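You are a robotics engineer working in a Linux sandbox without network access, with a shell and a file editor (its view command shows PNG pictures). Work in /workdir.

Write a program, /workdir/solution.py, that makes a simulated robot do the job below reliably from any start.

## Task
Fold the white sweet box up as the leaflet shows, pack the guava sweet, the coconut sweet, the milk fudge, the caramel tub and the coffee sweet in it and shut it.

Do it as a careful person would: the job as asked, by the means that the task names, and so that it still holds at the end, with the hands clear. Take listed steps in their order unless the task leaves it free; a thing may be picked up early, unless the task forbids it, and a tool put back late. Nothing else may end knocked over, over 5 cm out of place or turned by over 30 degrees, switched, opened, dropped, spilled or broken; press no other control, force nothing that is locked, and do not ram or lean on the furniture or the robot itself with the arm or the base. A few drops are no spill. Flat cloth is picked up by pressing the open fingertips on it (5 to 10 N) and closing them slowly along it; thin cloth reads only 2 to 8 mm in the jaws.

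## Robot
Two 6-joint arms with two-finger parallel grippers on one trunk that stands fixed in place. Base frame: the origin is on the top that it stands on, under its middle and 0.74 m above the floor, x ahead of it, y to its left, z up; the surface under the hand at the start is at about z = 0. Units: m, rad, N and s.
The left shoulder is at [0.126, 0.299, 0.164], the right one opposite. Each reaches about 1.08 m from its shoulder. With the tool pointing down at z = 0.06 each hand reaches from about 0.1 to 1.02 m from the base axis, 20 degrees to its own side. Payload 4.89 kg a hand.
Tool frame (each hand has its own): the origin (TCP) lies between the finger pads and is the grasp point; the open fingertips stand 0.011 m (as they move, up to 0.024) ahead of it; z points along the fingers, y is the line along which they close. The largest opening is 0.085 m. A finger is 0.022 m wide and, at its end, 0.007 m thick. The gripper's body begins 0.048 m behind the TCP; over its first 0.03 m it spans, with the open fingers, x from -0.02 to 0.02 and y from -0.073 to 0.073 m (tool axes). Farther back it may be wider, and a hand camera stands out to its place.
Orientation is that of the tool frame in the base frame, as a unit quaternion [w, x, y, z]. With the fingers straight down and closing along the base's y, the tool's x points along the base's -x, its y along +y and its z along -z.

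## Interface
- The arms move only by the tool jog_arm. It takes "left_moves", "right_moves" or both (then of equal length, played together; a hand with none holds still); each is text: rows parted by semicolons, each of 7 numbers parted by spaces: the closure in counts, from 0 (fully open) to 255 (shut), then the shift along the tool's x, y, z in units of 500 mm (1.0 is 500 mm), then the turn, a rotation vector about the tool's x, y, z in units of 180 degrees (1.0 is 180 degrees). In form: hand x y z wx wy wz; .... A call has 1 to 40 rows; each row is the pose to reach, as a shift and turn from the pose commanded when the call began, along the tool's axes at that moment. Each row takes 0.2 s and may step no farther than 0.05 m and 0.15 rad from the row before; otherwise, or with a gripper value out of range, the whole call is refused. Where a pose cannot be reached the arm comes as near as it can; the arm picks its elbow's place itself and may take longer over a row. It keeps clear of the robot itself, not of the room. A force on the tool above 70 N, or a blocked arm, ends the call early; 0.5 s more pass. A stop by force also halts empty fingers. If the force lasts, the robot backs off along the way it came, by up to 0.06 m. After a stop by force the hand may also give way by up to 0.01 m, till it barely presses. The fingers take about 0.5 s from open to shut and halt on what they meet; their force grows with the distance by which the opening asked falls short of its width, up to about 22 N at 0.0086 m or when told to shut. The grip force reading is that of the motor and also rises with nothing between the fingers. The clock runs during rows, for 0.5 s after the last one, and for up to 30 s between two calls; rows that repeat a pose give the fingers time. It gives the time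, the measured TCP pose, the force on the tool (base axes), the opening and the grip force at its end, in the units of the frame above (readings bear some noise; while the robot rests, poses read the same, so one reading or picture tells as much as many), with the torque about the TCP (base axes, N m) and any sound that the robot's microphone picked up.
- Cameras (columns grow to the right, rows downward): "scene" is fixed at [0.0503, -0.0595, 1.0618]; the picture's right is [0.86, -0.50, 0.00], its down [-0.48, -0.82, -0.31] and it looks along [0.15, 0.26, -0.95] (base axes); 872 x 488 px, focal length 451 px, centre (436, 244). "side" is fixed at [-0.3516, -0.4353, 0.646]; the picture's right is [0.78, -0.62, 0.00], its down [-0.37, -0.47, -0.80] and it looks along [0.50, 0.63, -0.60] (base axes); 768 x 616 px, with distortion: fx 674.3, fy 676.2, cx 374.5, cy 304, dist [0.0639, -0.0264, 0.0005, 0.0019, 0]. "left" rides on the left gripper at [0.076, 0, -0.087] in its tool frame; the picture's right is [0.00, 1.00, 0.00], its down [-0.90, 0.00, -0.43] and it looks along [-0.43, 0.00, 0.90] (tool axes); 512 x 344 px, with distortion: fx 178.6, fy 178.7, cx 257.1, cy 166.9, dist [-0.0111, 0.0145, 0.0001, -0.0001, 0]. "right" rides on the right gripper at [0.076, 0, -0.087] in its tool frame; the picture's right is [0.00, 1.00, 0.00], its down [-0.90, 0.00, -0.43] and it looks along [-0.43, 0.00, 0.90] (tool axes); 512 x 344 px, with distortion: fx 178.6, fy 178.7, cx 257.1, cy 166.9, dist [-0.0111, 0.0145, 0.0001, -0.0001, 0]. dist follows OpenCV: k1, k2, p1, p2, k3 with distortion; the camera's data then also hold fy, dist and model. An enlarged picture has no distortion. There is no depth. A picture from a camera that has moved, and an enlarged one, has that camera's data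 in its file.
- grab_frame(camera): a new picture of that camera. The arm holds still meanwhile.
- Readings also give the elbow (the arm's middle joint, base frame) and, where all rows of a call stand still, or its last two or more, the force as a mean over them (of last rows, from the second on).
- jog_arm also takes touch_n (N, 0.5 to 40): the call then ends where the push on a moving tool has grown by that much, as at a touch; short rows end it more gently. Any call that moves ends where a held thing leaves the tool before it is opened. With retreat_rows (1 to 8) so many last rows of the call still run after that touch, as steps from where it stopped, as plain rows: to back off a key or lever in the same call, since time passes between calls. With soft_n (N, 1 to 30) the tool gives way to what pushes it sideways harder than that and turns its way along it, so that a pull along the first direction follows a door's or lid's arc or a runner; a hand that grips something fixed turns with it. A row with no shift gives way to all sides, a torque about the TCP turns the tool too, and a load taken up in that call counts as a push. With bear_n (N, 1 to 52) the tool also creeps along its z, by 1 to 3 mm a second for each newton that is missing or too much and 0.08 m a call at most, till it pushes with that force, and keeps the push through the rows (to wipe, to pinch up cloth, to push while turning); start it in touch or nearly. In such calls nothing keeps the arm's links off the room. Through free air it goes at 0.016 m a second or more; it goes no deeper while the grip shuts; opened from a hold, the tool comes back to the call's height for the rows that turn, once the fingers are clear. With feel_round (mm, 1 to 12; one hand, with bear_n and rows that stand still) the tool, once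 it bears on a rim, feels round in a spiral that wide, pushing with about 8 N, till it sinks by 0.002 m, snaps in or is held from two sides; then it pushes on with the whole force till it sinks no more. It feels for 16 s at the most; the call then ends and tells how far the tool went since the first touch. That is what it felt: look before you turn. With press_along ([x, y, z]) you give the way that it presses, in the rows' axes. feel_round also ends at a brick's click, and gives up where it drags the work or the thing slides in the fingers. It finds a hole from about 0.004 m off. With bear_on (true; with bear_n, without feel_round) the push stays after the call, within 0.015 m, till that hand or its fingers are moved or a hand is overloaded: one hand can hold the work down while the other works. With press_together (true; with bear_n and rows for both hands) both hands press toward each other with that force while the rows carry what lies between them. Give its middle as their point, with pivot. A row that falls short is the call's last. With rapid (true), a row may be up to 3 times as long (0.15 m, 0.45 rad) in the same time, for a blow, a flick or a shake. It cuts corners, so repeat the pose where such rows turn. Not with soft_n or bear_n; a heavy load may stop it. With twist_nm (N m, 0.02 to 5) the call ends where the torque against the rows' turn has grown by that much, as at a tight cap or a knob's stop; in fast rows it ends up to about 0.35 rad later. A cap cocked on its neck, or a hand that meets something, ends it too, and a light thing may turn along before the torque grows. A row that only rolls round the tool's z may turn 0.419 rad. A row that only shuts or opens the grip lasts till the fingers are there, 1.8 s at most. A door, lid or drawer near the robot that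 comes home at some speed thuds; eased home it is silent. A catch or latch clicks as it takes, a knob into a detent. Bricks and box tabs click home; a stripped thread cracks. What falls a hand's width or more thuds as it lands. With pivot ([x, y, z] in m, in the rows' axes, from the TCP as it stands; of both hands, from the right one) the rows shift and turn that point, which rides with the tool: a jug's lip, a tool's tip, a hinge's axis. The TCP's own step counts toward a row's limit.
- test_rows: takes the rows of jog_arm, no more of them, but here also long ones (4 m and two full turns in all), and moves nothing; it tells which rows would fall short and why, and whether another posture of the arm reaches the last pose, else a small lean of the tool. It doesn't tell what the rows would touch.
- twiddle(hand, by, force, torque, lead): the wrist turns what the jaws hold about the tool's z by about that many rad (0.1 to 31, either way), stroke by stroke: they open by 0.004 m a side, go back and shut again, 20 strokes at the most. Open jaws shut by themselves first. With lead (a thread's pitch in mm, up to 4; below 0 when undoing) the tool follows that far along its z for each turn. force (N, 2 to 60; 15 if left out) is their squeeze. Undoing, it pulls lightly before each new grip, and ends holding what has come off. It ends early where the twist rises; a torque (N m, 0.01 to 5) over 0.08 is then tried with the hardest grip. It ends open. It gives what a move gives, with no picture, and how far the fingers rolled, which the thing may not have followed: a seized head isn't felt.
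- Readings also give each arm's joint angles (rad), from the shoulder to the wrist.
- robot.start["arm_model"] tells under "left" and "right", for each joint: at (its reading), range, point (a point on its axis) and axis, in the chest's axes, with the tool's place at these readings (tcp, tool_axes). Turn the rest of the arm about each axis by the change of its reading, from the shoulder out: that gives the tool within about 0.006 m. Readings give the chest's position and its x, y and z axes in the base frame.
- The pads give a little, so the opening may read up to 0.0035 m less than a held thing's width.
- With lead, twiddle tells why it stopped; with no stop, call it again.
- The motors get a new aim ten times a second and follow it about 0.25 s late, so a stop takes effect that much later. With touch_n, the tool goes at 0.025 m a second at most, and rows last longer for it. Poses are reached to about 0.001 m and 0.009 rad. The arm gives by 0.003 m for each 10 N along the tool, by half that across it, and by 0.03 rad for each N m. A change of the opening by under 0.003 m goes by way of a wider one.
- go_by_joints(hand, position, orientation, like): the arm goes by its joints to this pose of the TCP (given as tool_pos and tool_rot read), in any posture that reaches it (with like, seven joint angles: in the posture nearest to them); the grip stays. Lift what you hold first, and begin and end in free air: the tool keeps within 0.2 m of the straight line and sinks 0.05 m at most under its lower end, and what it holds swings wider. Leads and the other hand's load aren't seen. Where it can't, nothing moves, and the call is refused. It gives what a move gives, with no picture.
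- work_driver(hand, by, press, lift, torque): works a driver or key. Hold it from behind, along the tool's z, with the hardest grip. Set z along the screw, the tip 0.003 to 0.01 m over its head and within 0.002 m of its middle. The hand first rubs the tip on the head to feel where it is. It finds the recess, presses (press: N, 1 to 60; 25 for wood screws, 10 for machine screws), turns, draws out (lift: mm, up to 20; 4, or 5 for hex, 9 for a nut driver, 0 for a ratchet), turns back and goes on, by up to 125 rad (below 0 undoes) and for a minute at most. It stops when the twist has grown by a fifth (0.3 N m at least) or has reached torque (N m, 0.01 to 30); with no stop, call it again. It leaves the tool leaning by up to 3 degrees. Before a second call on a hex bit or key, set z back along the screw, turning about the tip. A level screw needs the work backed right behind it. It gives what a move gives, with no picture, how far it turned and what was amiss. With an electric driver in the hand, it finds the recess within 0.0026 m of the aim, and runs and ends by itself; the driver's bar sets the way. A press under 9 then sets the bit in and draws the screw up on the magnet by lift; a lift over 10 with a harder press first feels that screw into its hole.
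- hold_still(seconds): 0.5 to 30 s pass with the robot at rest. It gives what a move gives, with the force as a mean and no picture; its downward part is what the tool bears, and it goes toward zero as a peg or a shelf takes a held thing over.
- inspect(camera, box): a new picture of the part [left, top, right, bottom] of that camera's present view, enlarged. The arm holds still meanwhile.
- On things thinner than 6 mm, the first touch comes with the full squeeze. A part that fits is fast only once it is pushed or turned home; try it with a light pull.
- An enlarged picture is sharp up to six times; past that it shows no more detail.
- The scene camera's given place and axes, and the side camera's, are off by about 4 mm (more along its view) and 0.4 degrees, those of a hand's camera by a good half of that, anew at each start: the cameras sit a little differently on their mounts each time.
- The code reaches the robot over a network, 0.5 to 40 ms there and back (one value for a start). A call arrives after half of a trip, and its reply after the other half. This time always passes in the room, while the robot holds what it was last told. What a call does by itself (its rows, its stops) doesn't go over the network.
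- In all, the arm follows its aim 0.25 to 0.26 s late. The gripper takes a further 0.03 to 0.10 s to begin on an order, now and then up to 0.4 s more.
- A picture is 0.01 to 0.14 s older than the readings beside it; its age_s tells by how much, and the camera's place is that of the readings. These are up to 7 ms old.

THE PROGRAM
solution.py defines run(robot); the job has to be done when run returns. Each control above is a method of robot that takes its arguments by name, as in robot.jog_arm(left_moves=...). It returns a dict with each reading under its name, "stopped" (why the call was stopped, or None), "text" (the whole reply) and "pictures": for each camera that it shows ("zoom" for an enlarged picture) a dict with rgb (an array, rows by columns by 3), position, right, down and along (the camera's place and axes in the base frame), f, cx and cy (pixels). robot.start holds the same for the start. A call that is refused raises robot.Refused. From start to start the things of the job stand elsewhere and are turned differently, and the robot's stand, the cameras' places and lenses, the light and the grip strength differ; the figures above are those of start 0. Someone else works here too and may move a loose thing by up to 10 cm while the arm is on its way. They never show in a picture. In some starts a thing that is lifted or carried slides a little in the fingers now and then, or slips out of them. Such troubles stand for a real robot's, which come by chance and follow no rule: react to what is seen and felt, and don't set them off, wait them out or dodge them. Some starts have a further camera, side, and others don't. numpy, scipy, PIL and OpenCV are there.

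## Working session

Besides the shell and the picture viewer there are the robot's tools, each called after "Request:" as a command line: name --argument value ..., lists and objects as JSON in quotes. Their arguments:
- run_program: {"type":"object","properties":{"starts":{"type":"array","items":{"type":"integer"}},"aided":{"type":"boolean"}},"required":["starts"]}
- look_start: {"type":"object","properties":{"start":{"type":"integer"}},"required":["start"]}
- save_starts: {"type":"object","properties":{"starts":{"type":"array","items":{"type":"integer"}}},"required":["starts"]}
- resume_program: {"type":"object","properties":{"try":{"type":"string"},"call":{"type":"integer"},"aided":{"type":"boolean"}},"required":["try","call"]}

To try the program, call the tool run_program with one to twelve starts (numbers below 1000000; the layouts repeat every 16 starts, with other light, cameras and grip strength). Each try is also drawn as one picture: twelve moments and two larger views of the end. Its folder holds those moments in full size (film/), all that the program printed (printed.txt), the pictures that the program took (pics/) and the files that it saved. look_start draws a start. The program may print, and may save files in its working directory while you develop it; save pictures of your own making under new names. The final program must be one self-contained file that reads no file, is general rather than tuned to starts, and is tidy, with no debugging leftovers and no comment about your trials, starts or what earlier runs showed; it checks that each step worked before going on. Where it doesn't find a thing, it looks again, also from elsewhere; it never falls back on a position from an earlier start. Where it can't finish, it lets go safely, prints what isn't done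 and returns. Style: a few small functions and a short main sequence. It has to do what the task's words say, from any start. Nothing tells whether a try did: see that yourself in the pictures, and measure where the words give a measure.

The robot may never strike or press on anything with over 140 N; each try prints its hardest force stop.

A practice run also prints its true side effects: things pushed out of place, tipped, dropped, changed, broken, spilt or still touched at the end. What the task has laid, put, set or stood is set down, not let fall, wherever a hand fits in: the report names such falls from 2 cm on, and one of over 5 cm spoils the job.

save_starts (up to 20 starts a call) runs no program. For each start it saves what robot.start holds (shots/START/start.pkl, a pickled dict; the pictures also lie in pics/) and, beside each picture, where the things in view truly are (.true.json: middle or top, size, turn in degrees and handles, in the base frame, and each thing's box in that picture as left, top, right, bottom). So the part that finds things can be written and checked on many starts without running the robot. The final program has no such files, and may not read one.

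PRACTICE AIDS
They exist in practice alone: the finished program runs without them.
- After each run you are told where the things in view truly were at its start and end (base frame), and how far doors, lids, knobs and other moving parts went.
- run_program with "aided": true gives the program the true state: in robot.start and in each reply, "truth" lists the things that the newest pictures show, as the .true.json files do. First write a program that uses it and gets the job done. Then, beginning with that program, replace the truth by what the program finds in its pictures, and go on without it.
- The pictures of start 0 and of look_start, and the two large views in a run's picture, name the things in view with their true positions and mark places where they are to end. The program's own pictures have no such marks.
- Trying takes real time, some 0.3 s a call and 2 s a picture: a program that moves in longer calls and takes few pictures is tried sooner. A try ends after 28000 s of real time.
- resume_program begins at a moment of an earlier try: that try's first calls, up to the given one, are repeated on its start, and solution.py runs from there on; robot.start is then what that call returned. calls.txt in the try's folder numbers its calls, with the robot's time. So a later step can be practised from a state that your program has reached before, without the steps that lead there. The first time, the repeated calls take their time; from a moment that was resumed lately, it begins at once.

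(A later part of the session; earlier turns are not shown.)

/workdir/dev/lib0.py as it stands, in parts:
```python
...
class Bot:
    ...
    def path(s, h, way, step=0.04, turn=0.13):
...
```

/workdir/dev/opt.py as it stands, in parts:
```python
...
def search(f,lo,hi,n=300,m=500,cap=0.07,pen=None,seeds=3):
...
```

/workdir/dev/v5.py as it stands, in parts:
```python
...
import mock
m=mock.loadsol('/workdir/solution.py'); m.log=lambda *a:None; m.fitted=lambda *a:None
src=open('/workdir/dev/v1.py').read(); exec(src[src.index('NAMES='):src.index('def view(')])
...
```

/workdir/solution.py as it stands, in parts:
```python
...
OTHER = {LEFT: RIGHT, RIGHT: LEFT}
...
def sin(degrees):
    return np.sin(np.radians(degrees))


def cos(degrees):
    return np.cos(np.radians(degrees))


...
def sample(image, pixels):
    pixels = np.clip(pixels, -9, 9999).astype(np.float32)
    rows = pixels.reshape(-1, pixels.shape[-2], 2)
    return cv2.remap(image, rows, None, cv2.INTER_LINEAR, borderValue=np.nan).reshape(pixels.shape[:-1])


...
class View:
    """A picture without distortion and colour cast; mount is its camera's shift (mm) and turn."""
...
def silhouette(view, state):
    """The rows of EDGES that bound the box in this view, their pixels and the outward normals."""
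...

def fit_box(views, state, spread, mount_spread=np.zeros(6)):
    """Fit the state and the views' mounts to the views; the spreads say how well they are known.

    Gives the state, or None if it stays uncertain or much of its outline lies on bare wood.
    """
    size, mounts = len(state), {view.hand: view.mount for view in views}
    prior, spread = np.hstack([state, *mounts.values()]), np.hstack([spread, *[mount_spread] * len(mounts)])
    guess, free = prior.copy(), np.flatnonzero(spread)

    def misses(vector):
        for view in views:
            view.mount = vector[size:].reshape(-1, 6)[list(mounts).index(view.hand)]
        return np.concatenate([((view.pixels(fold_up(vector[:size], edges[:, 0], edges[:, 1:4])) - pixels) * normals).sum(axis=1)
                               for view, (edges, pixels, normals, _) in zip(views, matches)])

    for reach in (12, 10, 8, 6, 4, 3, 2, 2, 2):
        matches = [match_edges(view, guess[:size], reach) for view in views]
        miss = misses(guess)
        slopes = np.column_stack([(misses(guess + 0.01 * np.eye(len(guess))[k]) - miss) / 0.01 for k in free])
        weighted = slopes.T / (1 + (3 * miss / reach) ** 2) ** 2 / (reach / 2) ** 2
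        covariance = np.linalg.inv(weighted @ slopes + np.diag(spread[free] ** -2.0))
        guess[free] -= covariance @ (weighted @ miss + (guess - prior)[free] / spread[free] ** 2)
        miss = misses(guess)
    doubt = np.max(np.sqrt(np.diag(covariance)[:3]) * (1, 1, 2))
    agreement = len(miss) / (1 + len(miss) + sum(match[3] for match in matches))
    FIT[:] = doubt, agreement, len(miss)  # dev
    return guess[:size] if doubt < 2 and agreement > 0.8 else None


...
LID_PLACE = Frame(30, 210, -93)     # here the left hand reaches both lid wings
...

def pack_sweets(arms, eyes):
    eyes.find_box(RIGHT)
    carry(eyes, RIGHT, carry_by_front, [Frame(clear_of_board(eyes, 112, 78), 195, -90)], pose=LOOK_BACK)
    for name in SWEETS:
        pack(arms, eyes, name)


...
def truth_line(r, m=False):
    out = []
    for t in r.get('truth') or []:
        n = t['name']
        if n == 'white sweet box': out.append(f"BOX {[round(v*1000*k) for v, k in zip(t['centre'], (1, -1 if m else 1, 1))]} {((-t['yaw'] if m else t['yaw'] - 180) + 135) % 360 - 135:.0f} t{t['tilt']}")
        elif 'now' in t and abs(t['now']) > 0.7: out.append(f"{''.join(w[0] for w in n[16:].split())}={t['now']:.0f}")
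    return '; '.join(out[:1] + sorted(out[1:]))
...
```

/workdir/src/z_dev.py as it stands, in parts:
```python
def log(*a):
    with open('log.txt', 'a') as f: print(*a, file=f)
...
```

```bash
cd /workdir; cat > /tmp/lev.py <<'E'
import json,glob,re,numpy as np
for d in sorted(glob.glob('/workdir/runs/08[0-9]_*')):
    try: L=open(d+'/log.txt').read().split('\n'); S=[json.loads(l) for l in open(d+'/states.txt')]
    except Exception as e: continue
    for i,l in enumerate(L):
        m=re.match(r'\[([\d.]+)\] first (\w)',l)
        if not m: continue
        t=float(m[1]); flip=[r for r in S if r.get('time',0)>=t-0.06][0]['flip'][1]
        h={'l':'left','r':'right'}[m[2]]; 
        if flip<0: h={'left':'right','right':'left'}[h]
        nxt=[r for r in S if r.get('time',0)>t+0.2][0]
        fs=[re.search(r'F=\[([-\d.]+)',x)[1] for x in L[i:i+9] if 'F=[' in x]
        ws=[ (re.findall(r'[lr]s=(\d+)',x) or ['-'])[0 if True else -1] for x in L[i:i+3]]
        print(d[-12:],m[2],L[i-1].strip()[:34],'| first',fs[0],'appr',nxt[h+'_contact_force'][0],'|',' '.join(fs[1:]),'|',ws)
E
python3 /tmp/lev.py
```

```text
080_start305 l edge -0.5 r -3.1 f 10.8 z -2.7 | first -8.6 appr -18.8 | -21.3 -10.3 -9.7 -12.7 -10.4 -6.1 -8.9 -7.8 | ['31', '7', '11']
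081_start305 l edge -0.9 r -3.7 f 12.2 z -2.7 | first -10.6 appr -17.5 | -22.3 -13.6 -8.7 -12.2 -9.7 -6.7 0.0 0.1 | ['32', '8', '12']
081_start305 l edge 3.4 r -1.5 f 19.8 z -2.7 | first -5.8 appr -7.6 | -14.4 -10.0 -3.7 -2.7 -4.1 -3.5 -4.2 -3.6 | ['44', '22', '26']
081_start305 r edge 1.8 r -1.5 f 9.5 z -0.9 | first 12.3 appr 2.8 | 7.7 8.6 8.9 10.7 12.2 12.2 8.8 6.2 | ['31', '6', '10']
/083_start29 l edge 1.8 r -1.5 f 10.6 z -0.3 | first -8.9 appr -5.2 | -13.0 -14.3 -13.8 -14.8 -16.2 -13.5 -8.4 -6.1 | ['31', '6', '10']
/083_start29 r edge -0.6 r -3.0 f 9.3 z -0.3 | first 10.0 appr 2.4 | 11.9 11.3 14.3 15.3 15.7 13.3 11.2 8.9 | ['32', '6', '10']
083_start305 l edge -0.6 r -3.4 f 11.2 z -2.7 | first -9.2 appr -17.1 | -21.4 -17.6 -15.8 -16.9 -16.3 -13.2 -11.3 -8.2 | ['32', '6', '10']
083_start305 r edge 2.0 r -1.5 f 12.3 z -1.5 | first 11.5 appr 4.3 | 10.8 11.5 12.6 13.4 14.1 13.1 10.6 6.9 | ['30', '6', '11']
083_start330 l edge 1.8 r -1.5 f 12.8 z -2.7 | first -11.0 appr -17.7 | -19.6 -18.9 -16.9 -14.2 -16.5 -14.6 -11.0 -9.7 | ['33', '8', '12']
083_start330 r edge -0.5 r -3.7 f 10.3 z -0.9 | first 10.5 appr 3.6 | 8.7 9.0 10.0 12.5 12.7 12.4 10.5 8.6 | ['31', '6', '9']
083_start332 l edge -1.4 r -4.3 f 9.7 z -2.7 | first -10.3 appr -16.7 | -21.2 -15.2 -16.7 -17.8 -17.7 -14.6 -12.5 -8.8 | ['31', '8', '11']
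083_start332 r edge 1.4 r -1.5 f 8.9 z -0.3 | first 12.2 appr 3.3 | 11.5 11.4 11.6 13.8 16.2 12.2 12.5 8.4 | ['30', '6', '10']
084_start202 l edge 0.3 r -3.1 f 13.1 z -2.7 | first -10.2 appr -3.1 | -12.3 -11.9 -13.6 -15.9 -13.6 -15.4 -13.9 -8.2 | ['31', '6', '10']
084_start202 r edge 1.5 r -3.0 f 8.4 z -0.3 | first 0.5 appr 3.2 | 10.1 9.6 12.4 14.8 15.2 15.3 12.2 7.0 | ['2', '4', '7']
/084_start29 l edge 1.6 r -1.5 f 11.7 z -0.3 | first -8.5 appr -5.5 | -15.4 -12.4 -12.7 -15.8 -15.6 -12.5 -9.7 -6.5 | ['30', '6', '11']
/084_start29 r edge -0.8 r -3.9 f 8.8 z -0.9 | first 9.4 appr 3.0 | 9.9 12.9 13.0 13.3 13.5 11.9 12.3 9.0 | ['30', '6', '9']
084_start305 l edge -0.2 r -3.4 f 10.5 z -2.7 | first -8.2 appr -17.8 | 5.5 -0.5 -6.7 | ['30', '-', '-']
084_start305 l edge 5.1 r -1.5 f 20.2 z -2.7 | first -0.5 appr 0.0 | -6.7 -8.3 -9.3 -9.9 -8.8 -9.9 -6.4 -6.1 | ['10', '11', '15']
084_start305 r edge 2.2 r -1.5 f 8.7 z -0.9 | first -0.4 appr 1.2 | 2.9 0.5 -0.8 0.4 0.2 0.6 0.0 0.4 | ['88', '88', '88']
084_start305 r edge 2.2 r -1.5 f 8.2 z -0.9 | first 9.8 appr 4.2 | 11.4 11.6 11.8 14.0 15.2 13.7 11.6 9.0 | ['31', '5', '10']
084_start322 l edge -0.3 r -3.4 f 10.8 z -0.3 | first -9.2 appr -6.4 | -13.2 -11.4 -12.9 -16.4 -15.8 -13.3 -8.7 -5.0 | ['31', '6', '10']
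084_start322 r edge 1.4 r -2.8 f 10.7 z -0.3 | first 11.0 appr 3.4 | 10.4 10.1 12.2 15.7 16.6 11.5 12.1 8.0 | ['31', '6', '10']
```

```bash
cd /workdir; cat > /tmp/lev2.py <<'E'
import json,glob,re,sys,numpy as np
for d in sys.argv[1:]:
    d='/workdir/runs/'+d
    L=open(d+'/log.txt').read().split('\n'); S=[json.loads(l) for l in open(d+'/states.txt')]
    t=float([re.match(r'\[([\d.]+)\] first (\w)',l) for l in L if re.match(r'\[([\d.]+)\] first (\w)',l)][0][1])
    print(d)
    for r in S:
        if t-5<r.get('time',0)<t+4.5:
            h='left' if r['flip'][1]>0 else 'right'
            tr={x['name'][16:]:x for x in r.get('truth') or []}
            b=tr.get(''); 
            print('  ',round(r['time'],1),(np.array(r[h+'_tool_pos'])*1000).round(1).tolist(),'aim',(np.array(r['aim']['left'][0])*1000).round(1).tolist(),r[h+'_contact_force'],r[h+'_torque'],b and b['centre'],[(k,round(v['now'],1)) for k,v in tr.items() if k.endswith('side') and abs(v['now'])>.2])
E
python3 /tmp/lev2.py 083_start330 084_start202 083_start305 084_start322 | sed 's/, /,/g'
```

```text
/workdir/runs/083_start330Traceback (most recent call last):
  File "/tmp/lev2.py", line 12, in <module>
    print('  ',round(r['time'],1),(np.array(r[h+'_tool_pos'])*1000).round(1).tolist(),'aim',(np.array(r['aim']['left'][0])*1000).round(1).tolist(),r[h+'_contact_force'],r[h+'_torque'],b and b['centre'],[(k,round(v['now'],1)) for k,v in tr.items() if k.endswith('side') and abs(v['now'])>.2])
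                                                                                                                                                                                                                                                                                     ~^^^^^^^
KeyError: 'now'
```

```bash
cd /workdir; sed -i "s/abs(v\['now'\])/abs(v.get('now',0))/" /tmp/lev2.py; python3 /tmp/lev2.py 083_start330 084_start202 083_start305 084_start322 | sed 's/, /,/g'
```

```text
/workdir/runs/083_start330
   70.8 [-119.0,210.6,22.4] aim [-118.8,211.1,23.1] [0.3,0.0,-1.1] [0.01,0.0,0.0] [0.315,-0.01,0.018] []
   72.3 [-113.6,211.5,22.7] aim [-110.3,211.3,23.1] [-12.8,0.4,0.2] [-0.04,0.25,0.02] [0.315,-0.01,0.018] []
   74.6 [-104.8,212.5,49.2] aim [-102.7,211.5,49.0] [-11.0,3.2,0.7] [0.06,0.27,0.0] [0.315,-0.01,0.018] [('right side',33.0)]
   76.2 [-117.9,211.6,28.6] aim [-112.6,211.3,27.3] [-17.7,1.8,4.0] [0.06,0.28,-0.01] [0.315,-0.01,0.018] [('right side',8.8)]
   77.1 [-115.3,212.5,28.5] aim [-109.5,211.3,27.7] [-19.6,3.5,4.4] [0.05,0.31,-0.01] [0.315,-0.01,0.018] [('right side',8.2),('left side',0.3)]
   78.0 [-114.5,212.4,31.4] aim [-109.6,211.3,31.0] [-18.9,3.7,3.3] [0.09,0.29,-0.02] [0.315,-0.01,0.018] [('right side',11.6),('left side',0.3)]
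   78.9 [-112.9,212.5,36.3] aim [-108.7,211.4,35.8] [-16.9,3.0,4.5] [0.06,0.29,0.0] [0.315,-0.01,0.018] [('right side',17.7),('left side',0.3)]
/workdir/runs/084_start202
   73.4 [-114.2,213.6,22.9] aim [-111.9,213.8,23.1] [-6.5,-1.0,0.3] [-0.01,0.16,0.03] [0.315,-0.01,0.018] [('right side',0.3)]
   74.5 [-113.7,213.7,22.6] aim [-110.4,213.9,23.1] [-13.1,0.7,3.0] [0.01,0.27,0.03] [0.315,-0.01,0.018] []
   76.9 [-105.9,215.4,48.1] aim [-102.8,214.0,49.0] [-10.2,2.2,0.8] [0.09,0.24,-0.03] [0.315,-0.01,0.018] [('right side',31.4)]
   78.4 [-113.7,213.8,26.8] aim [-112.7,213.8,27.3] [-3.1,-0.3,1.4] [-0.05,0.05,-0.02] [0.315,-0.01,0.018] [('right side',5.1)]
   79.4 [-112.9,214.0,27.4] aim [-109.6,213.9,27.7] [-12.3,1.8,2.1] [0.01,0.2,0.03] [0.315,-0.01,0.018] [('right side',5.6)]
   80.3 [-112.0,214.1,31.3] aim [-108.8,213.9,31.0] [-11.9,1.6,2.3] [-0.03,0.25,-0.01] [0.315,-0.01,0.018] [('right side',10.3)]
   81.3 [-110.6,214.6,36.4] aim [-107.1,213.9,35.8] [-13.6,2.3,2.6] [-0.02,0.26,-0.01] [0.315,-0.01,0.018] [('right side',16.5)]
/workdir/runs/083_start305
   62.8 [-114.3,213.5,23.4] aim [-112.9,213.6,23.1] [-5.4,-1.5,0.5] [0.02,0.13,0.01] [0.298,-0.062,0.018] [('right side',0.5)]
   63.9 [-113.8,213.9,23.5] aim [-111.0,213.6,23.1] [-11.2,0.2,-0.3] [-0.02,0.19,0.03] [0.298,-0.062,0.018] [('right side',0.6)]
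   66.2 [-105.6,214.7,48.9] aim [-102.9,213.5,49.0] [-9.2,3.9,0.1] [0.13,0.19,-0.06] [0.298,-0.062,0.018] [('right side',31.6)]
   67.7 [-118.1,213.7,27.2] aim [-112.8,213.6,27.3] [-17.1,3.0,3.2] [0.07,0.33,-0.01] [0.298,-0.062,0.018] [('right side',6.4)]
   68.6 [-115.8,214.5,27.6] aim [-109.7,213.6,27.7] [-21.4,3.9,4.8] [0.08,0.36,0.01] [0.298,-0.062,0.018] [('right side',6.3)]
   69.5 [-115.0,214.4,30.5] aim [-110.2,213.6,31.0] [-17.6,5.2,4.6] [0.17,0.34,0.02] [0.298,-0.062,0.018] [('right side',10.2)]
   70.5 [-113.8,214.3,35.4] aim [-109.1,213.6,35.8] [-15.8,3.9,3.9] [0.1,0.26,-0.04] [0.298,-0.062,0.018] [('right side',16.0)]
/workdir/runs/084_start322
   57.2 [-119.2,242.6,26.0] aim [-117.5,242.1,25.5] [-4.8,2.0,4.0] [0.01,0.12,-0.05] [0.259,-0.014,0.018] []
   58.4 [-118.6,242.5,26.0] aim [-115.6,241.5,25.5] [-10.2,3.7,3.8] [0.04,0.24,-0.05] [0.259,-0.014,0.018] []
   60.7 [-110.5,240.6,50.4] aim [-108.3,239.0,51.4] [-9.2,3.7,0.8] [0.04,0.22,-0.06] [0.259,-0.014,0.018] [('right side',30.9)]
   62.3 [-118.6,243.2,26.8] aim [-117.6,242.2,27.3] [-6.4,4.2,1.1] [0.11,0.11,0.03] [0.259,-0.014,0.018] [('right side',5.3)]
   63.2 [-118.1,243.1,27.0] aim [-114.7,241.2,27.7] [-13.2,6.9,1.8] [0.12,0.26,0.01] [0.259,-0.014,0.018] [('right side',5.5)]
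   64.2 [-117.2,243.0,30.7] aim [-114.0,240.9,31.0] [-11.4,6.8,1.1] [0.14,0.29,0.01] [0.259,-0.014,0.018] [('right side',9.9)]
   65.1 [-116.1,242.6,35.9] aim [-112.4,240.4,35.8] [-12.9,6.3,3.3] [0.1,0.31,0.03] [0.259,-0.014,0.018] [('right side',15.9)]
```

```bash
cd /workdir; ls -t dev | head -20; grep -n -E "see fold_lid" runs/084_start305/log.txt | cut -c1-150; sed -n 1,40p runs/084_start305/calls.txt | head -5; grep -n grab runs/084_start305/calls.txt | sed -n 22,36p
```

```text
ends.py
casts.py
drift.py
s2.py
moves.py
s1.py
stats.py
v5.py
mock.py
v4.py
v3.py
v2.py
v1.py
data.py
x1.py
kin.py
k11.py
k10.py
k9.py
k8.py
122:[331.5] see fold_lid/hold_for_lid [33,205,-91] d0.2 q0.91 n274 err [-0.8,1.7,-0.6]
125:[338.9] see fold_lid/hold_for_lid/carry [29,210,-93] d0.2 q0.86 n230 err [-1.5,0.6,-0.3]
127:[348.2] see fold_lid/hold_for_lid/hold [29,211,-92] d1.4 q0.98 n145 err [0.1,2.0,1.0]
131:[368.5] see fold_lid/keep_straight [29,212,-93] d1.0 q0.95 n188 err [1.4,0.7,-0.2]
140:[404.2] see fold_lid/turn_in_wing/keep_straight None d1.1 q0.78 n121 
142:[406.3] see fold_lid/turn_in_wing/keep_straight [27,215,-92] d1.3 q0.87 n131 err [-0.9,3.9,0.8]
150:[441.7] see fold_lid/turn_in_wing/keep_straight [29,216,-93] d1.3 q0.85 n135 err [1.2,3.2,-0.2]
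1 2.4 s jog_arm
2 5.1 s jog_arm
3 6.8 s jog_arm
4 6.8 s grab_frame
5 8.0 s jog_arm
151:151 266.3 s grab_frame
159:159 287.3 s grab_frame
187:187 331.5 s grab_frame
192:192 338.9 s grab_frame
195:195 348.2 s grab_frame
202:202 368.5 s grab_frame
214:214 404.2 s grab_frame
216:216 406.3 s grab_frame
228:228 441.7 s grab_frame
237:237 465.8 s grab_frame
242:242 475.9 s grab_frame
244:244 479.8 s grab_frame
246:246 482.0 s grab_frame
248:248 485.0 s grab_frame
250:250 487.3 s grab_frame
```

```bash
cd /workdir; cat > /tmp/ov.py <<'E'
import sys,json,glob,numpy as np,cv2
sys.path.insert(0,'/workdir')
import solution as S
from PIL import Image
def load(run,call):
    f=glob.glob(f'/workdir/runs/{run}/pics/{call:03d}_*.png')[0]
    p=json.load(open(f[:-4]+'.json')); p={k:(np.array(v) if isinstance(v,list) else v) for k,v in p.items()}
    p['rgb']=np.array(Image.open(f).convert('RGB')); return p,f
def setup(run,call):
    p,f=load(run,call); cam=f.split('_')[-1][:-4]
    t=[float(l.split()[1]) for l in open(f'/workdir/runs/{run}/calls.txt') if int(l.split()[0])==call][0]
    R=[json.loads(l) for l in open(f'/workdir/runs/{run}/states.txt')]
    e=[r for r in R if 'eyes' in r][-1]['eyes']; r=[r for r in R if 'tag' in r and abs(r['time']-t)<0.11][0]
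    flip=np.array(r['flip']); hand=cam if flip[1]>0 else S.OTHER[cam]
    return S.View(p,flip,np.array(e['casts'][cam]),hand,np.array(e['mounts'][hand])),p,r
if __name__=='__main__':
    ims=[]
    for a in sys.argv[1:]:
        run,call=a.split(':'); v,p,r=setup(run,int(call))
        ang=np.array(r['angles']); st=np.r_[S.LID_PLACE.place,ang]
        S.FIT=[0,0,0]
        s=S.fit_box([v],st,np.r_[50,50,20,np.where(ang,2.5,0)]); print(a,S.FIT,None if s is None else s.round(0))
        s=st if s is None else s
        im=cv2.resize(np.hstack([p['rgb'],np.uint8(np.dstack([v.wood*255]*3))]),None,fx=2,fy=2,interpolation=cv2.INTER_CUBIC)
        e,pts,n=S.silhouette(v,s); bare=S.sample(v.wood,pts-2.5*n)>0.7
        for q,b in zip(pts,bare): cv2.circle(im,(int(q[0]*2+1024),int(q[1]*2)),1,(255,0,0) if b else (0,200,0),-1)
        ims.append(np.hstack([im[100:600,150:900],im[100:600,1174:1924]]))
    Image.fromarray(np.vstack(ims)).save('/tmp/a.png')
E
python3 /tmp/ov.py 084_start305:214 084_start305:228
```

```text
Traceback (most recent call last):
  File "/tmp/ov.py", line 19, in <module>
    run,call=a.split(':'); v,p,r=setup(run,int(call))
                                 ~~~~~^^^^^^^^^^^^^^^
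  File "/tmp/ov.py", line 10, in setup
    p,f=load(run,call); cam=f.split('_')[-1][:-4]
        ~~~~^^^^^^^^^^
  File "/tmp/ov.py", line 6, in load
    f=glob.glob(f'/workdir/runs/{run}/pics/{call:03d}_*.png')[0]
      ~~~~~~~~~~~~~~~~~~~~~~~~~~~~~~~~~~~~~~~~~~~~~~~~~~~~~~~^^^
IndexError: list index out of range
```

View /tmp/a.png

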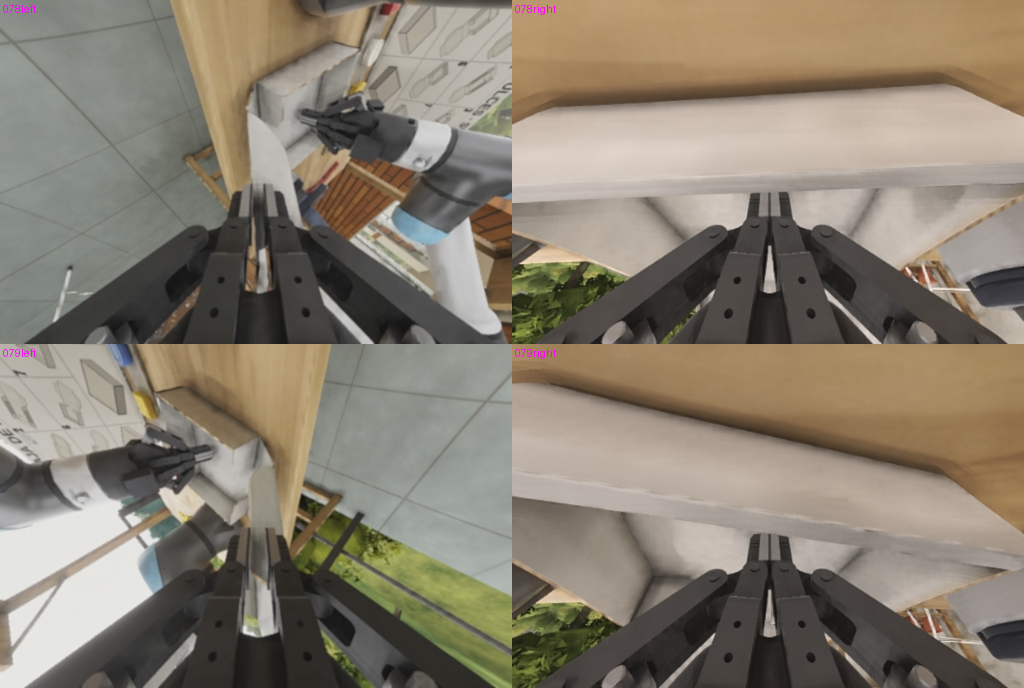

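```bash
cd /workdir; ls runs/084_start305/pics | grep png | tr '\n' ' ' | cut -c1-900; grep grab runs/084_start305/calls.txt | awk '{print $1}' | tr '\n' ' '
```

```text
000_left.png 000_right.png 000_scene.png 000_side.png 005_left.png 007_right.png 010_left.png 012_left.png 014_left.png 017_right.png 020_right.png 022_right.png 032_right.png 036_left.png 053_left.png 057_left.png 087_left.png 093_left.png 097_right.png 138_right.png 149_right.png 153_left.png 162_left.png 174_right.png 180_right.png 183_right.png 193_right.png 223_right.png 229_right.png 232_left.png 240_left.png 254_left.png 256_left.png 269_left.png 279_right.png 285_right.png 287_right.png 289_right.png 291_right.png 293_right.png 308_right.png 319_right.png 321_right.png 323_right.png 325_right.png 327_right.png 342_right.png 353_right.png 355_right.png 358_right.png 360_right.png 362_right.png 364_right.png 366_right.png 368_right.png 382_right.png 394_right.png 396_right.png 398_right.png 400_right.png 402_right.png 416_right.png 428_right.png 430_right.png 432_right.png 434_righ
4 6 8 10 12 14 16 18 25 28 42 45 69 74 77 112 122 125 133 143 148 151 159 187 192 195 202 214 216 228 237 242 244 246 248 250 264 275 277 279 281 283 297 308 310 312 314 316 318 320 322 336 347 349 351 353 355 369 380 382 384 386 388 402 413 415 441 
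```

```bash
cd /workdir; python3 - <<'E'
s=open('/tmp/ov.py').read()
s=s.replace("f=glob.glob(f'/workdir/runs/{run}/pics/{call:03d}_*.png')[0]","k=[int(l.split()[0]) for l in open(f'/workdir/runs/{run}/calls.txt') if 'grab' in l].index(call); f=sorted(g for g in glob.glob(f'/workdir/runs/{run}/pics/*.png') if '/000_' not in g)[k]")
open('/tmp/ov.py','w').write(s)
E
python3 /tmp/ov.py 084_start305:214 084_start305:228
```

```text
084_start305:214 [np.float64(1.154301712127813), np.float64(0.7987012987012987), 123] None
084_start305:228 [np.float64(1.408021006199863), np.float64(0.8881987577639752), 143] [ 31. 215. -93.   0.  90.  90.  90.  36.   5. -12.  93.   0. 100.  92.
  92.  93.   0. 101.  92.  92.]
```

View /tmp/a.png

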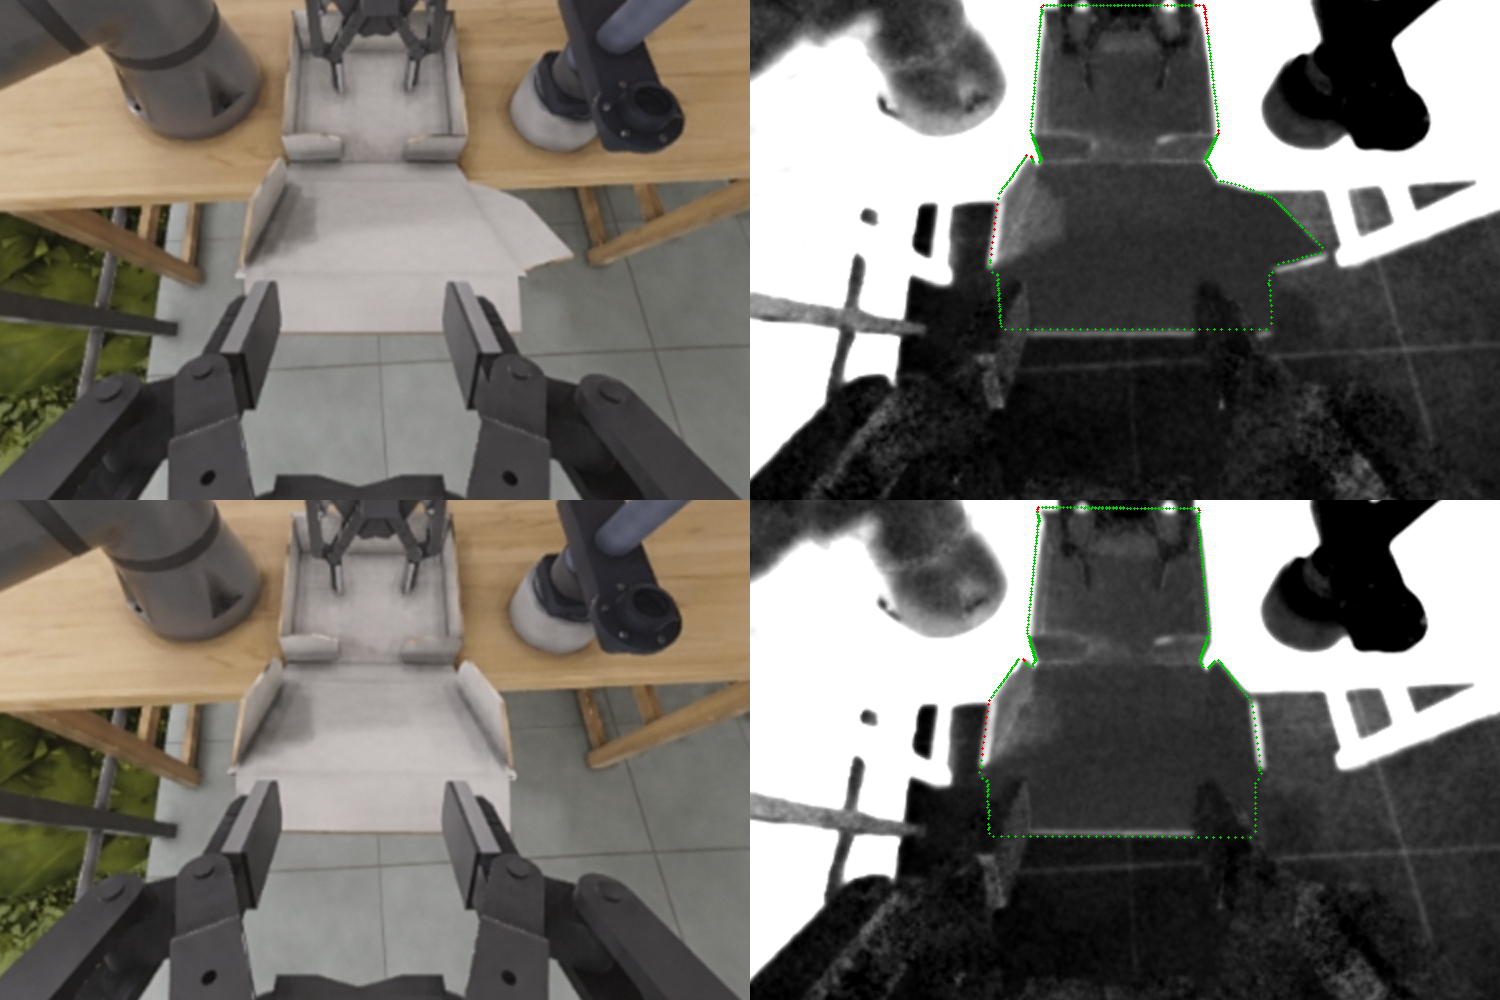

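```bash
cd /workdir; nproc; cat > /tmp/q.py <<'E'
import sys,json,glob,numpy as np,cv2
sys.path.insert(0,'/workdir'); sys.path.insert(0,'/tmp')
cv2.setNumThreads(1)
import solution as S
from ov import load
from multiprocessing import Pool
src=open('/workdir/solution.py').read()
exec(src[src.index('def fit_box'):src.index('    doubt = np.max')]+"    return guess[:size], np.max(np.sqrt(np.diag(covariance)[:3]) * (1, 1, 2)), len(miss)\n", S.__dict__)
def job(a):
    run,k=a
    calls=[int(l.split()[0]) for l in open(f'/workdir/runs/{run}/calls.txt') if 'grab' in l]
    R=[json.loads(l) for l in open(f'/workdir/runs/{run}/states.txt')]
    e=[r for r in R if 'eyes' in r][-1]['eyes']; T=[r for r in R if 'tag' in r]
    r=T[k]
    if not any(w in r['tag'] for w in ('fold_','shut')) and r['tag'] not in ('pack_sweets','pack_sweets/pack'): return []
    t=[x for x in r['truth'] or [] if x['name']=='white sweet box']
    if not t or 'is_shut' in r['tag']: return []
    t=t[0]; p,f=load(run,calls[k]); cam=r['cam']; flip=np.array(r['flip']); hand=cam if flip[1]>0 else S.OTHER[cam]
    v=S.View(p,flip,np.array(e['casts'][cam]),hand,np.array(e['mounts'][hand]))
    true=np.array([*(np.array(t['centre'])*flip*1000)[:2],t['yaw']-180 if flip[1]>0 else -t['yaw']])
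    ang=np.array(r['angles']); rng=np.random.default_rng(k); out=[]
    for d in (0,20,40,70):
        a=rng.uniform(0,6.28); st=np.r_[true+[d*np.cos(a),d*np.sin(a),rng.normal()*d/6],ang]
        s,doubt,n=S.fit_box([v],st,np.r_[50,50,20,np.where(ang,2.5,0)])
        _,pts,nm=S.silhouette(v,s)
        if not len(pts): continue
        w=[S.sample(v.wood,pts-k*nm)>0.7 for k in (2.5,5,6.5)]
        q=[n/(1+n+b.sum()) for b in (w[0],w[0]&w[1],w[0]&w[2])]
        out.append((run,r['tag'],d,np.hypot(*(s[:2]-true[:2])),abs((s[2]-true[2]+180)%360-180),doubt,*q))
    return out
if __name__=='__main__':
    jobs=[]
    for run in ('084_start305','084_start322','084_start29','083_start330','083_start332'):
        jobs+=[(run,k) for k in range(sum('"tag"' in l for l in open(f'/workdir/runs/{run}/states.txt')))]
    with Pool(4) as P: O=sum(P.map(job,jobs),[])
    A=np.array([o[2:] for o in O]); good=(A[:,1]<6)&(A[:,2]<2.5); ok=A[:,3]<2
    print(len(A),'good',good.sum(),'bad',(~good).sum(),'bad with low doubt',(~good&ok).sum())
    for j in (4,5,6): print('good q pct',np.percentile(A[good,j],(0,2,10,50)).round(2),'bad top',np.sort(A[~good&ok,j])[-8:].round(2))
    for o,g,k in zip(O,good,ok):
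        if not g and k and o[-2]>0.75: print(o[0],o[1],np.round(o[2:],2))
E
time OMP_NUM_THREADS=1 python3 /tmp/q.py
```

```text
2
488 good 239 bad 249 bad with low doubt 100
good q pct [0.56 0.72 0.92 0.99] bad top [0.73 0.75 0.76 0.77 0.79 0.79 0.79 0.84]
good q pct [0.69 0.92 0.98 0.99] bad top [0.83 0.83 0.84 0.85 0.85 0.87 0.92 0.96]
good q pct [0.74 0.93 0.98 0.99] bad top [0.87 0.89 0.89 0.9  0.91 0.92 0.92 0.97]
084_start305 fold_side_walls/fold_near_wall/fold_side_wall [40.   26.08  6.44  1.44  0.84  0.92  0.92]
084_start305 fold_side_walls [40.   16.63  4.76  1.18  0.71  0.79  0.89]
084_start305 fold_side_walls [70.   76.2  10.38  2.    0.73  0.79  0.92]
084_start305 fold_ears [40.   18.37  0.1   1.33  0.69  0.75  0.79]
084_start305 fold_ears [20.   11.2   0.37  0.85  0.72  0.87  0.91]
084_start305 fold_lid/hold_for_lid/hold [70.   32.01  0.38  1.99  0.54  0.77  0.8 ]
084_start322 fold_side_walls/hold [70.   51.83 11.17  1.7   0.79  0.79  0.79]
084_start322 fold_lid/turn_in_wing/keep_straight [2.000e+01 1.689e+01 1.000e-02 1.820e+00 7.900e-01 8.500e-01 9.000e-01]
084_start29 fold_side_walls/hold [70.   19.71  5.99  1.84  0.79  0.85  0.86]
084_start29 pack_sweets [20.    4.45  2.73  0.38  0.7   0.84  0.85]
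083_start330 fold_side_walls/carry [40.   32.93  0.17  1.51  0.7   0.75  0.76]
083_start330 fold_side_walls/carry [70.   46.23  4.35  1.88  0.71  0.83  0.86]
083_start330 fold_ears [20.   14.65  0.4   0.98  0.77  0.79  0.89]
083_start332 fold_ears [70.   57.01  7.3   1.83  0.62  0.83  0.87]
083_start332 fold_lid/turn_in_wing/keep_straight [20.    3.48  3.1   1.35  0.75  0.96  0.97]
083_start332 fold_lid/turn_in_wing/keep_straight [20.    3.73  2.8   1.3   0.76  0.79  0.81]
real	0m37.835s
user	1m12.015s
sys	0m0.908s
```

```bash
cd /workdir; python3 - <<'E'
s=open('/tmp/q.py').read()
s=s.replace("for run in ('084_start305','084_start322','084_start29','083_start330','083_start332'):","for run in sorted(g.split('/')[-1] for g in glob.glob('/workdir/runs/06[49]_*')+glob.glob('/workdir/runs/08[34]_*')):")
s=s.replace("for d in (0,20,40,70):","for d in (0,):").replace("for j in (4,5,6): print('good q pct',np.percentile(A[good,j],(0,2,10,50)).round(2),'bad top',np.sort(A[~good&ok,j])[-8:].round(2))","print(np.percentile(A[good,4:],(0,1,2,10,50),axis=0).round(2))")
s=s.replace("if not g and k and o[-2]>0.75:","if not g or not k or o[-2]<0.93:")
open('/tmp/q2.py','w').write(s)
E
time OMP_NUM_THREADS=1 python3 /tmp/q2.py 2>&1 | tail -40
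```

```text
069_start41 fold_lid/hold_for_lid/carry [ 0.   23.48  2.3   1.57  0.66  0.7   0.73]
069_start41 fold_lid/hold_for_lid/hold [ 0.   27.86  2.35 10.72  0.34  0.35  0.54]
069_start41 fold_lid [ 0.   12.97  2.41  1.75  0.28  0.35  0.38]
069_start41 fold_lid [ 0.   18.6   0.8   2.6   0.17  0.18  0.26]
069_start41 fold_lid/hold_for_lid [ 0.   18.76  1.42  8.18  0.96  0.96  0.96]
069_start41 fold_lid/hold_for_lid/carry [ 0.   32.18  2.27  9.86  0.95  0.95  0.95]
069_start41 fold_lid/hold_for_lid/hold [ 0.   10.84  0.42 49.96  0.33  0.36  0.44]
069_start41 fold_lid [ 0.    1.16  3.47 49.35  0.42  0.45  0.45]
069_start41 pack_sweets [0.   7.36 2.43 2.75 0.39 0.54 0.69]
069_start41 pack_sweets/pack [0.   2.81 1.48 0.89 0.23 0.24 0.24]
069_start41 pack_sweets/pack [ 0.   17.85  2.97  4.63  0.4   0.41  0.42]
069_start41 pack_sweets/pack [ 0.   21.85  0.48  4.99  0.17  0.17  0.18]
069_start41 pack_sweets/pack [ 0.   13.59  0.57  1.23  0.89  0.89  0.89]
069_start41 pack_sweets/pack [ 0.   13.9   0.33  2.12  0.45  0.47  0.47]
069_start45 fold_side_walls/bring_blank/hold [ 0.   10.78  7.22  3.49  0.14  0.14  0.15]
069_start45 fold_side_walls [0.   3.52 4.88 3.69 0.22 0.24 0.24]
069_start45 fold_side_walls/carry [ 0.    3.29  1.9  49.97  0.13  0.13  0.13]
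069_start45 fold_side_walls/hold [0.   3.44 0.54 4.7  0.04 0.04 0.04]
069_start45 fold_side_walls [0.000e+00 9.500e-01 4.500e-01 4.338e+01 2.000e-02 2.000e-02 2.000e-02]
069_start45 fold_ears [ 0.   12.97  1.41  1.88  0.23  0.24  0.24]
069_start45 fold_ears/hold [ 0.   16.15  1.14  2.75  0.09  0.09  0.09]
069_start45 fold_ears [ 0.    9.57  2.17 28.35  0.19  0.21  0.22]
069_start45 fold_ears [ 0.    7.89  1.07 32.97  0.1   0.12  0.12]
069_start45 fold_ears/carry [ 0.   12.44  1.89  2.4   0.18  0.22  0.22]
069_start45 fold_ears/hold [ 0.    2.09  0.22 50.    0.09  0.09  0.09]
069_start45 fold_front_wall [ 0.    4.68  0.3  50.    0.6   0.62  0.62]
069_start45 fold_lid/hold_for_lid [0.   9.11 0.01 0.46 0.92 0.94 0.97]
069_start45 fold_lid/hold_for_lid/carry [ 0.   16.59  4.11  2.21  0.75  0.77  0.77]
069_start45 fold_lid/hold_for_lid/hold [ 0.    9.06  2.   20.3   0.12  0.12  0.12]
069_start45 fold_lid [ 0.   11.38  4.47  1.78  0.28  0.29  0.31]
069_start45 fold_lid [ 0.   19.39  4.62  1.18  0.9   0.98  0.99]
069_start45 fold_lid [ 0.    7.88  0.09 49.86  0.8   0.8   0.8 ]
069_start45 pack_sweets [ 0.  0.  0. 50.  0.  0.  0.]
069_start45 pack_sweets/pack [ 0.   33.4   7.94  3.13  0.2   0.21  0.21]
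069_start45 pack_sweets/pack [ 0.   14.58  0.55  0.35  0.56  0.62  0.66]
069_start45 pack_sweets/pack [ 0.   16.24  1.65  2.18  0.45  0.48  0.49]
083_start305 fold_lid/turn_in_wing/keep_straight [0.   0.45 1.11 1.14 0.84 0.91 0.93]
084_start305 fold_ears [0.   1.54 0.27 0.51 0.89 0.92 0.93]
084_start305 fold_ears [0.   1.44 0.38 0.68 0.86 0.9  0.91]
084_start322 fold_ears [0.   1.49 0.26 0.5  0.9  0.92 0.92]
real	0m59.535s
user	1m53.587s
sys	0m2.355s
```

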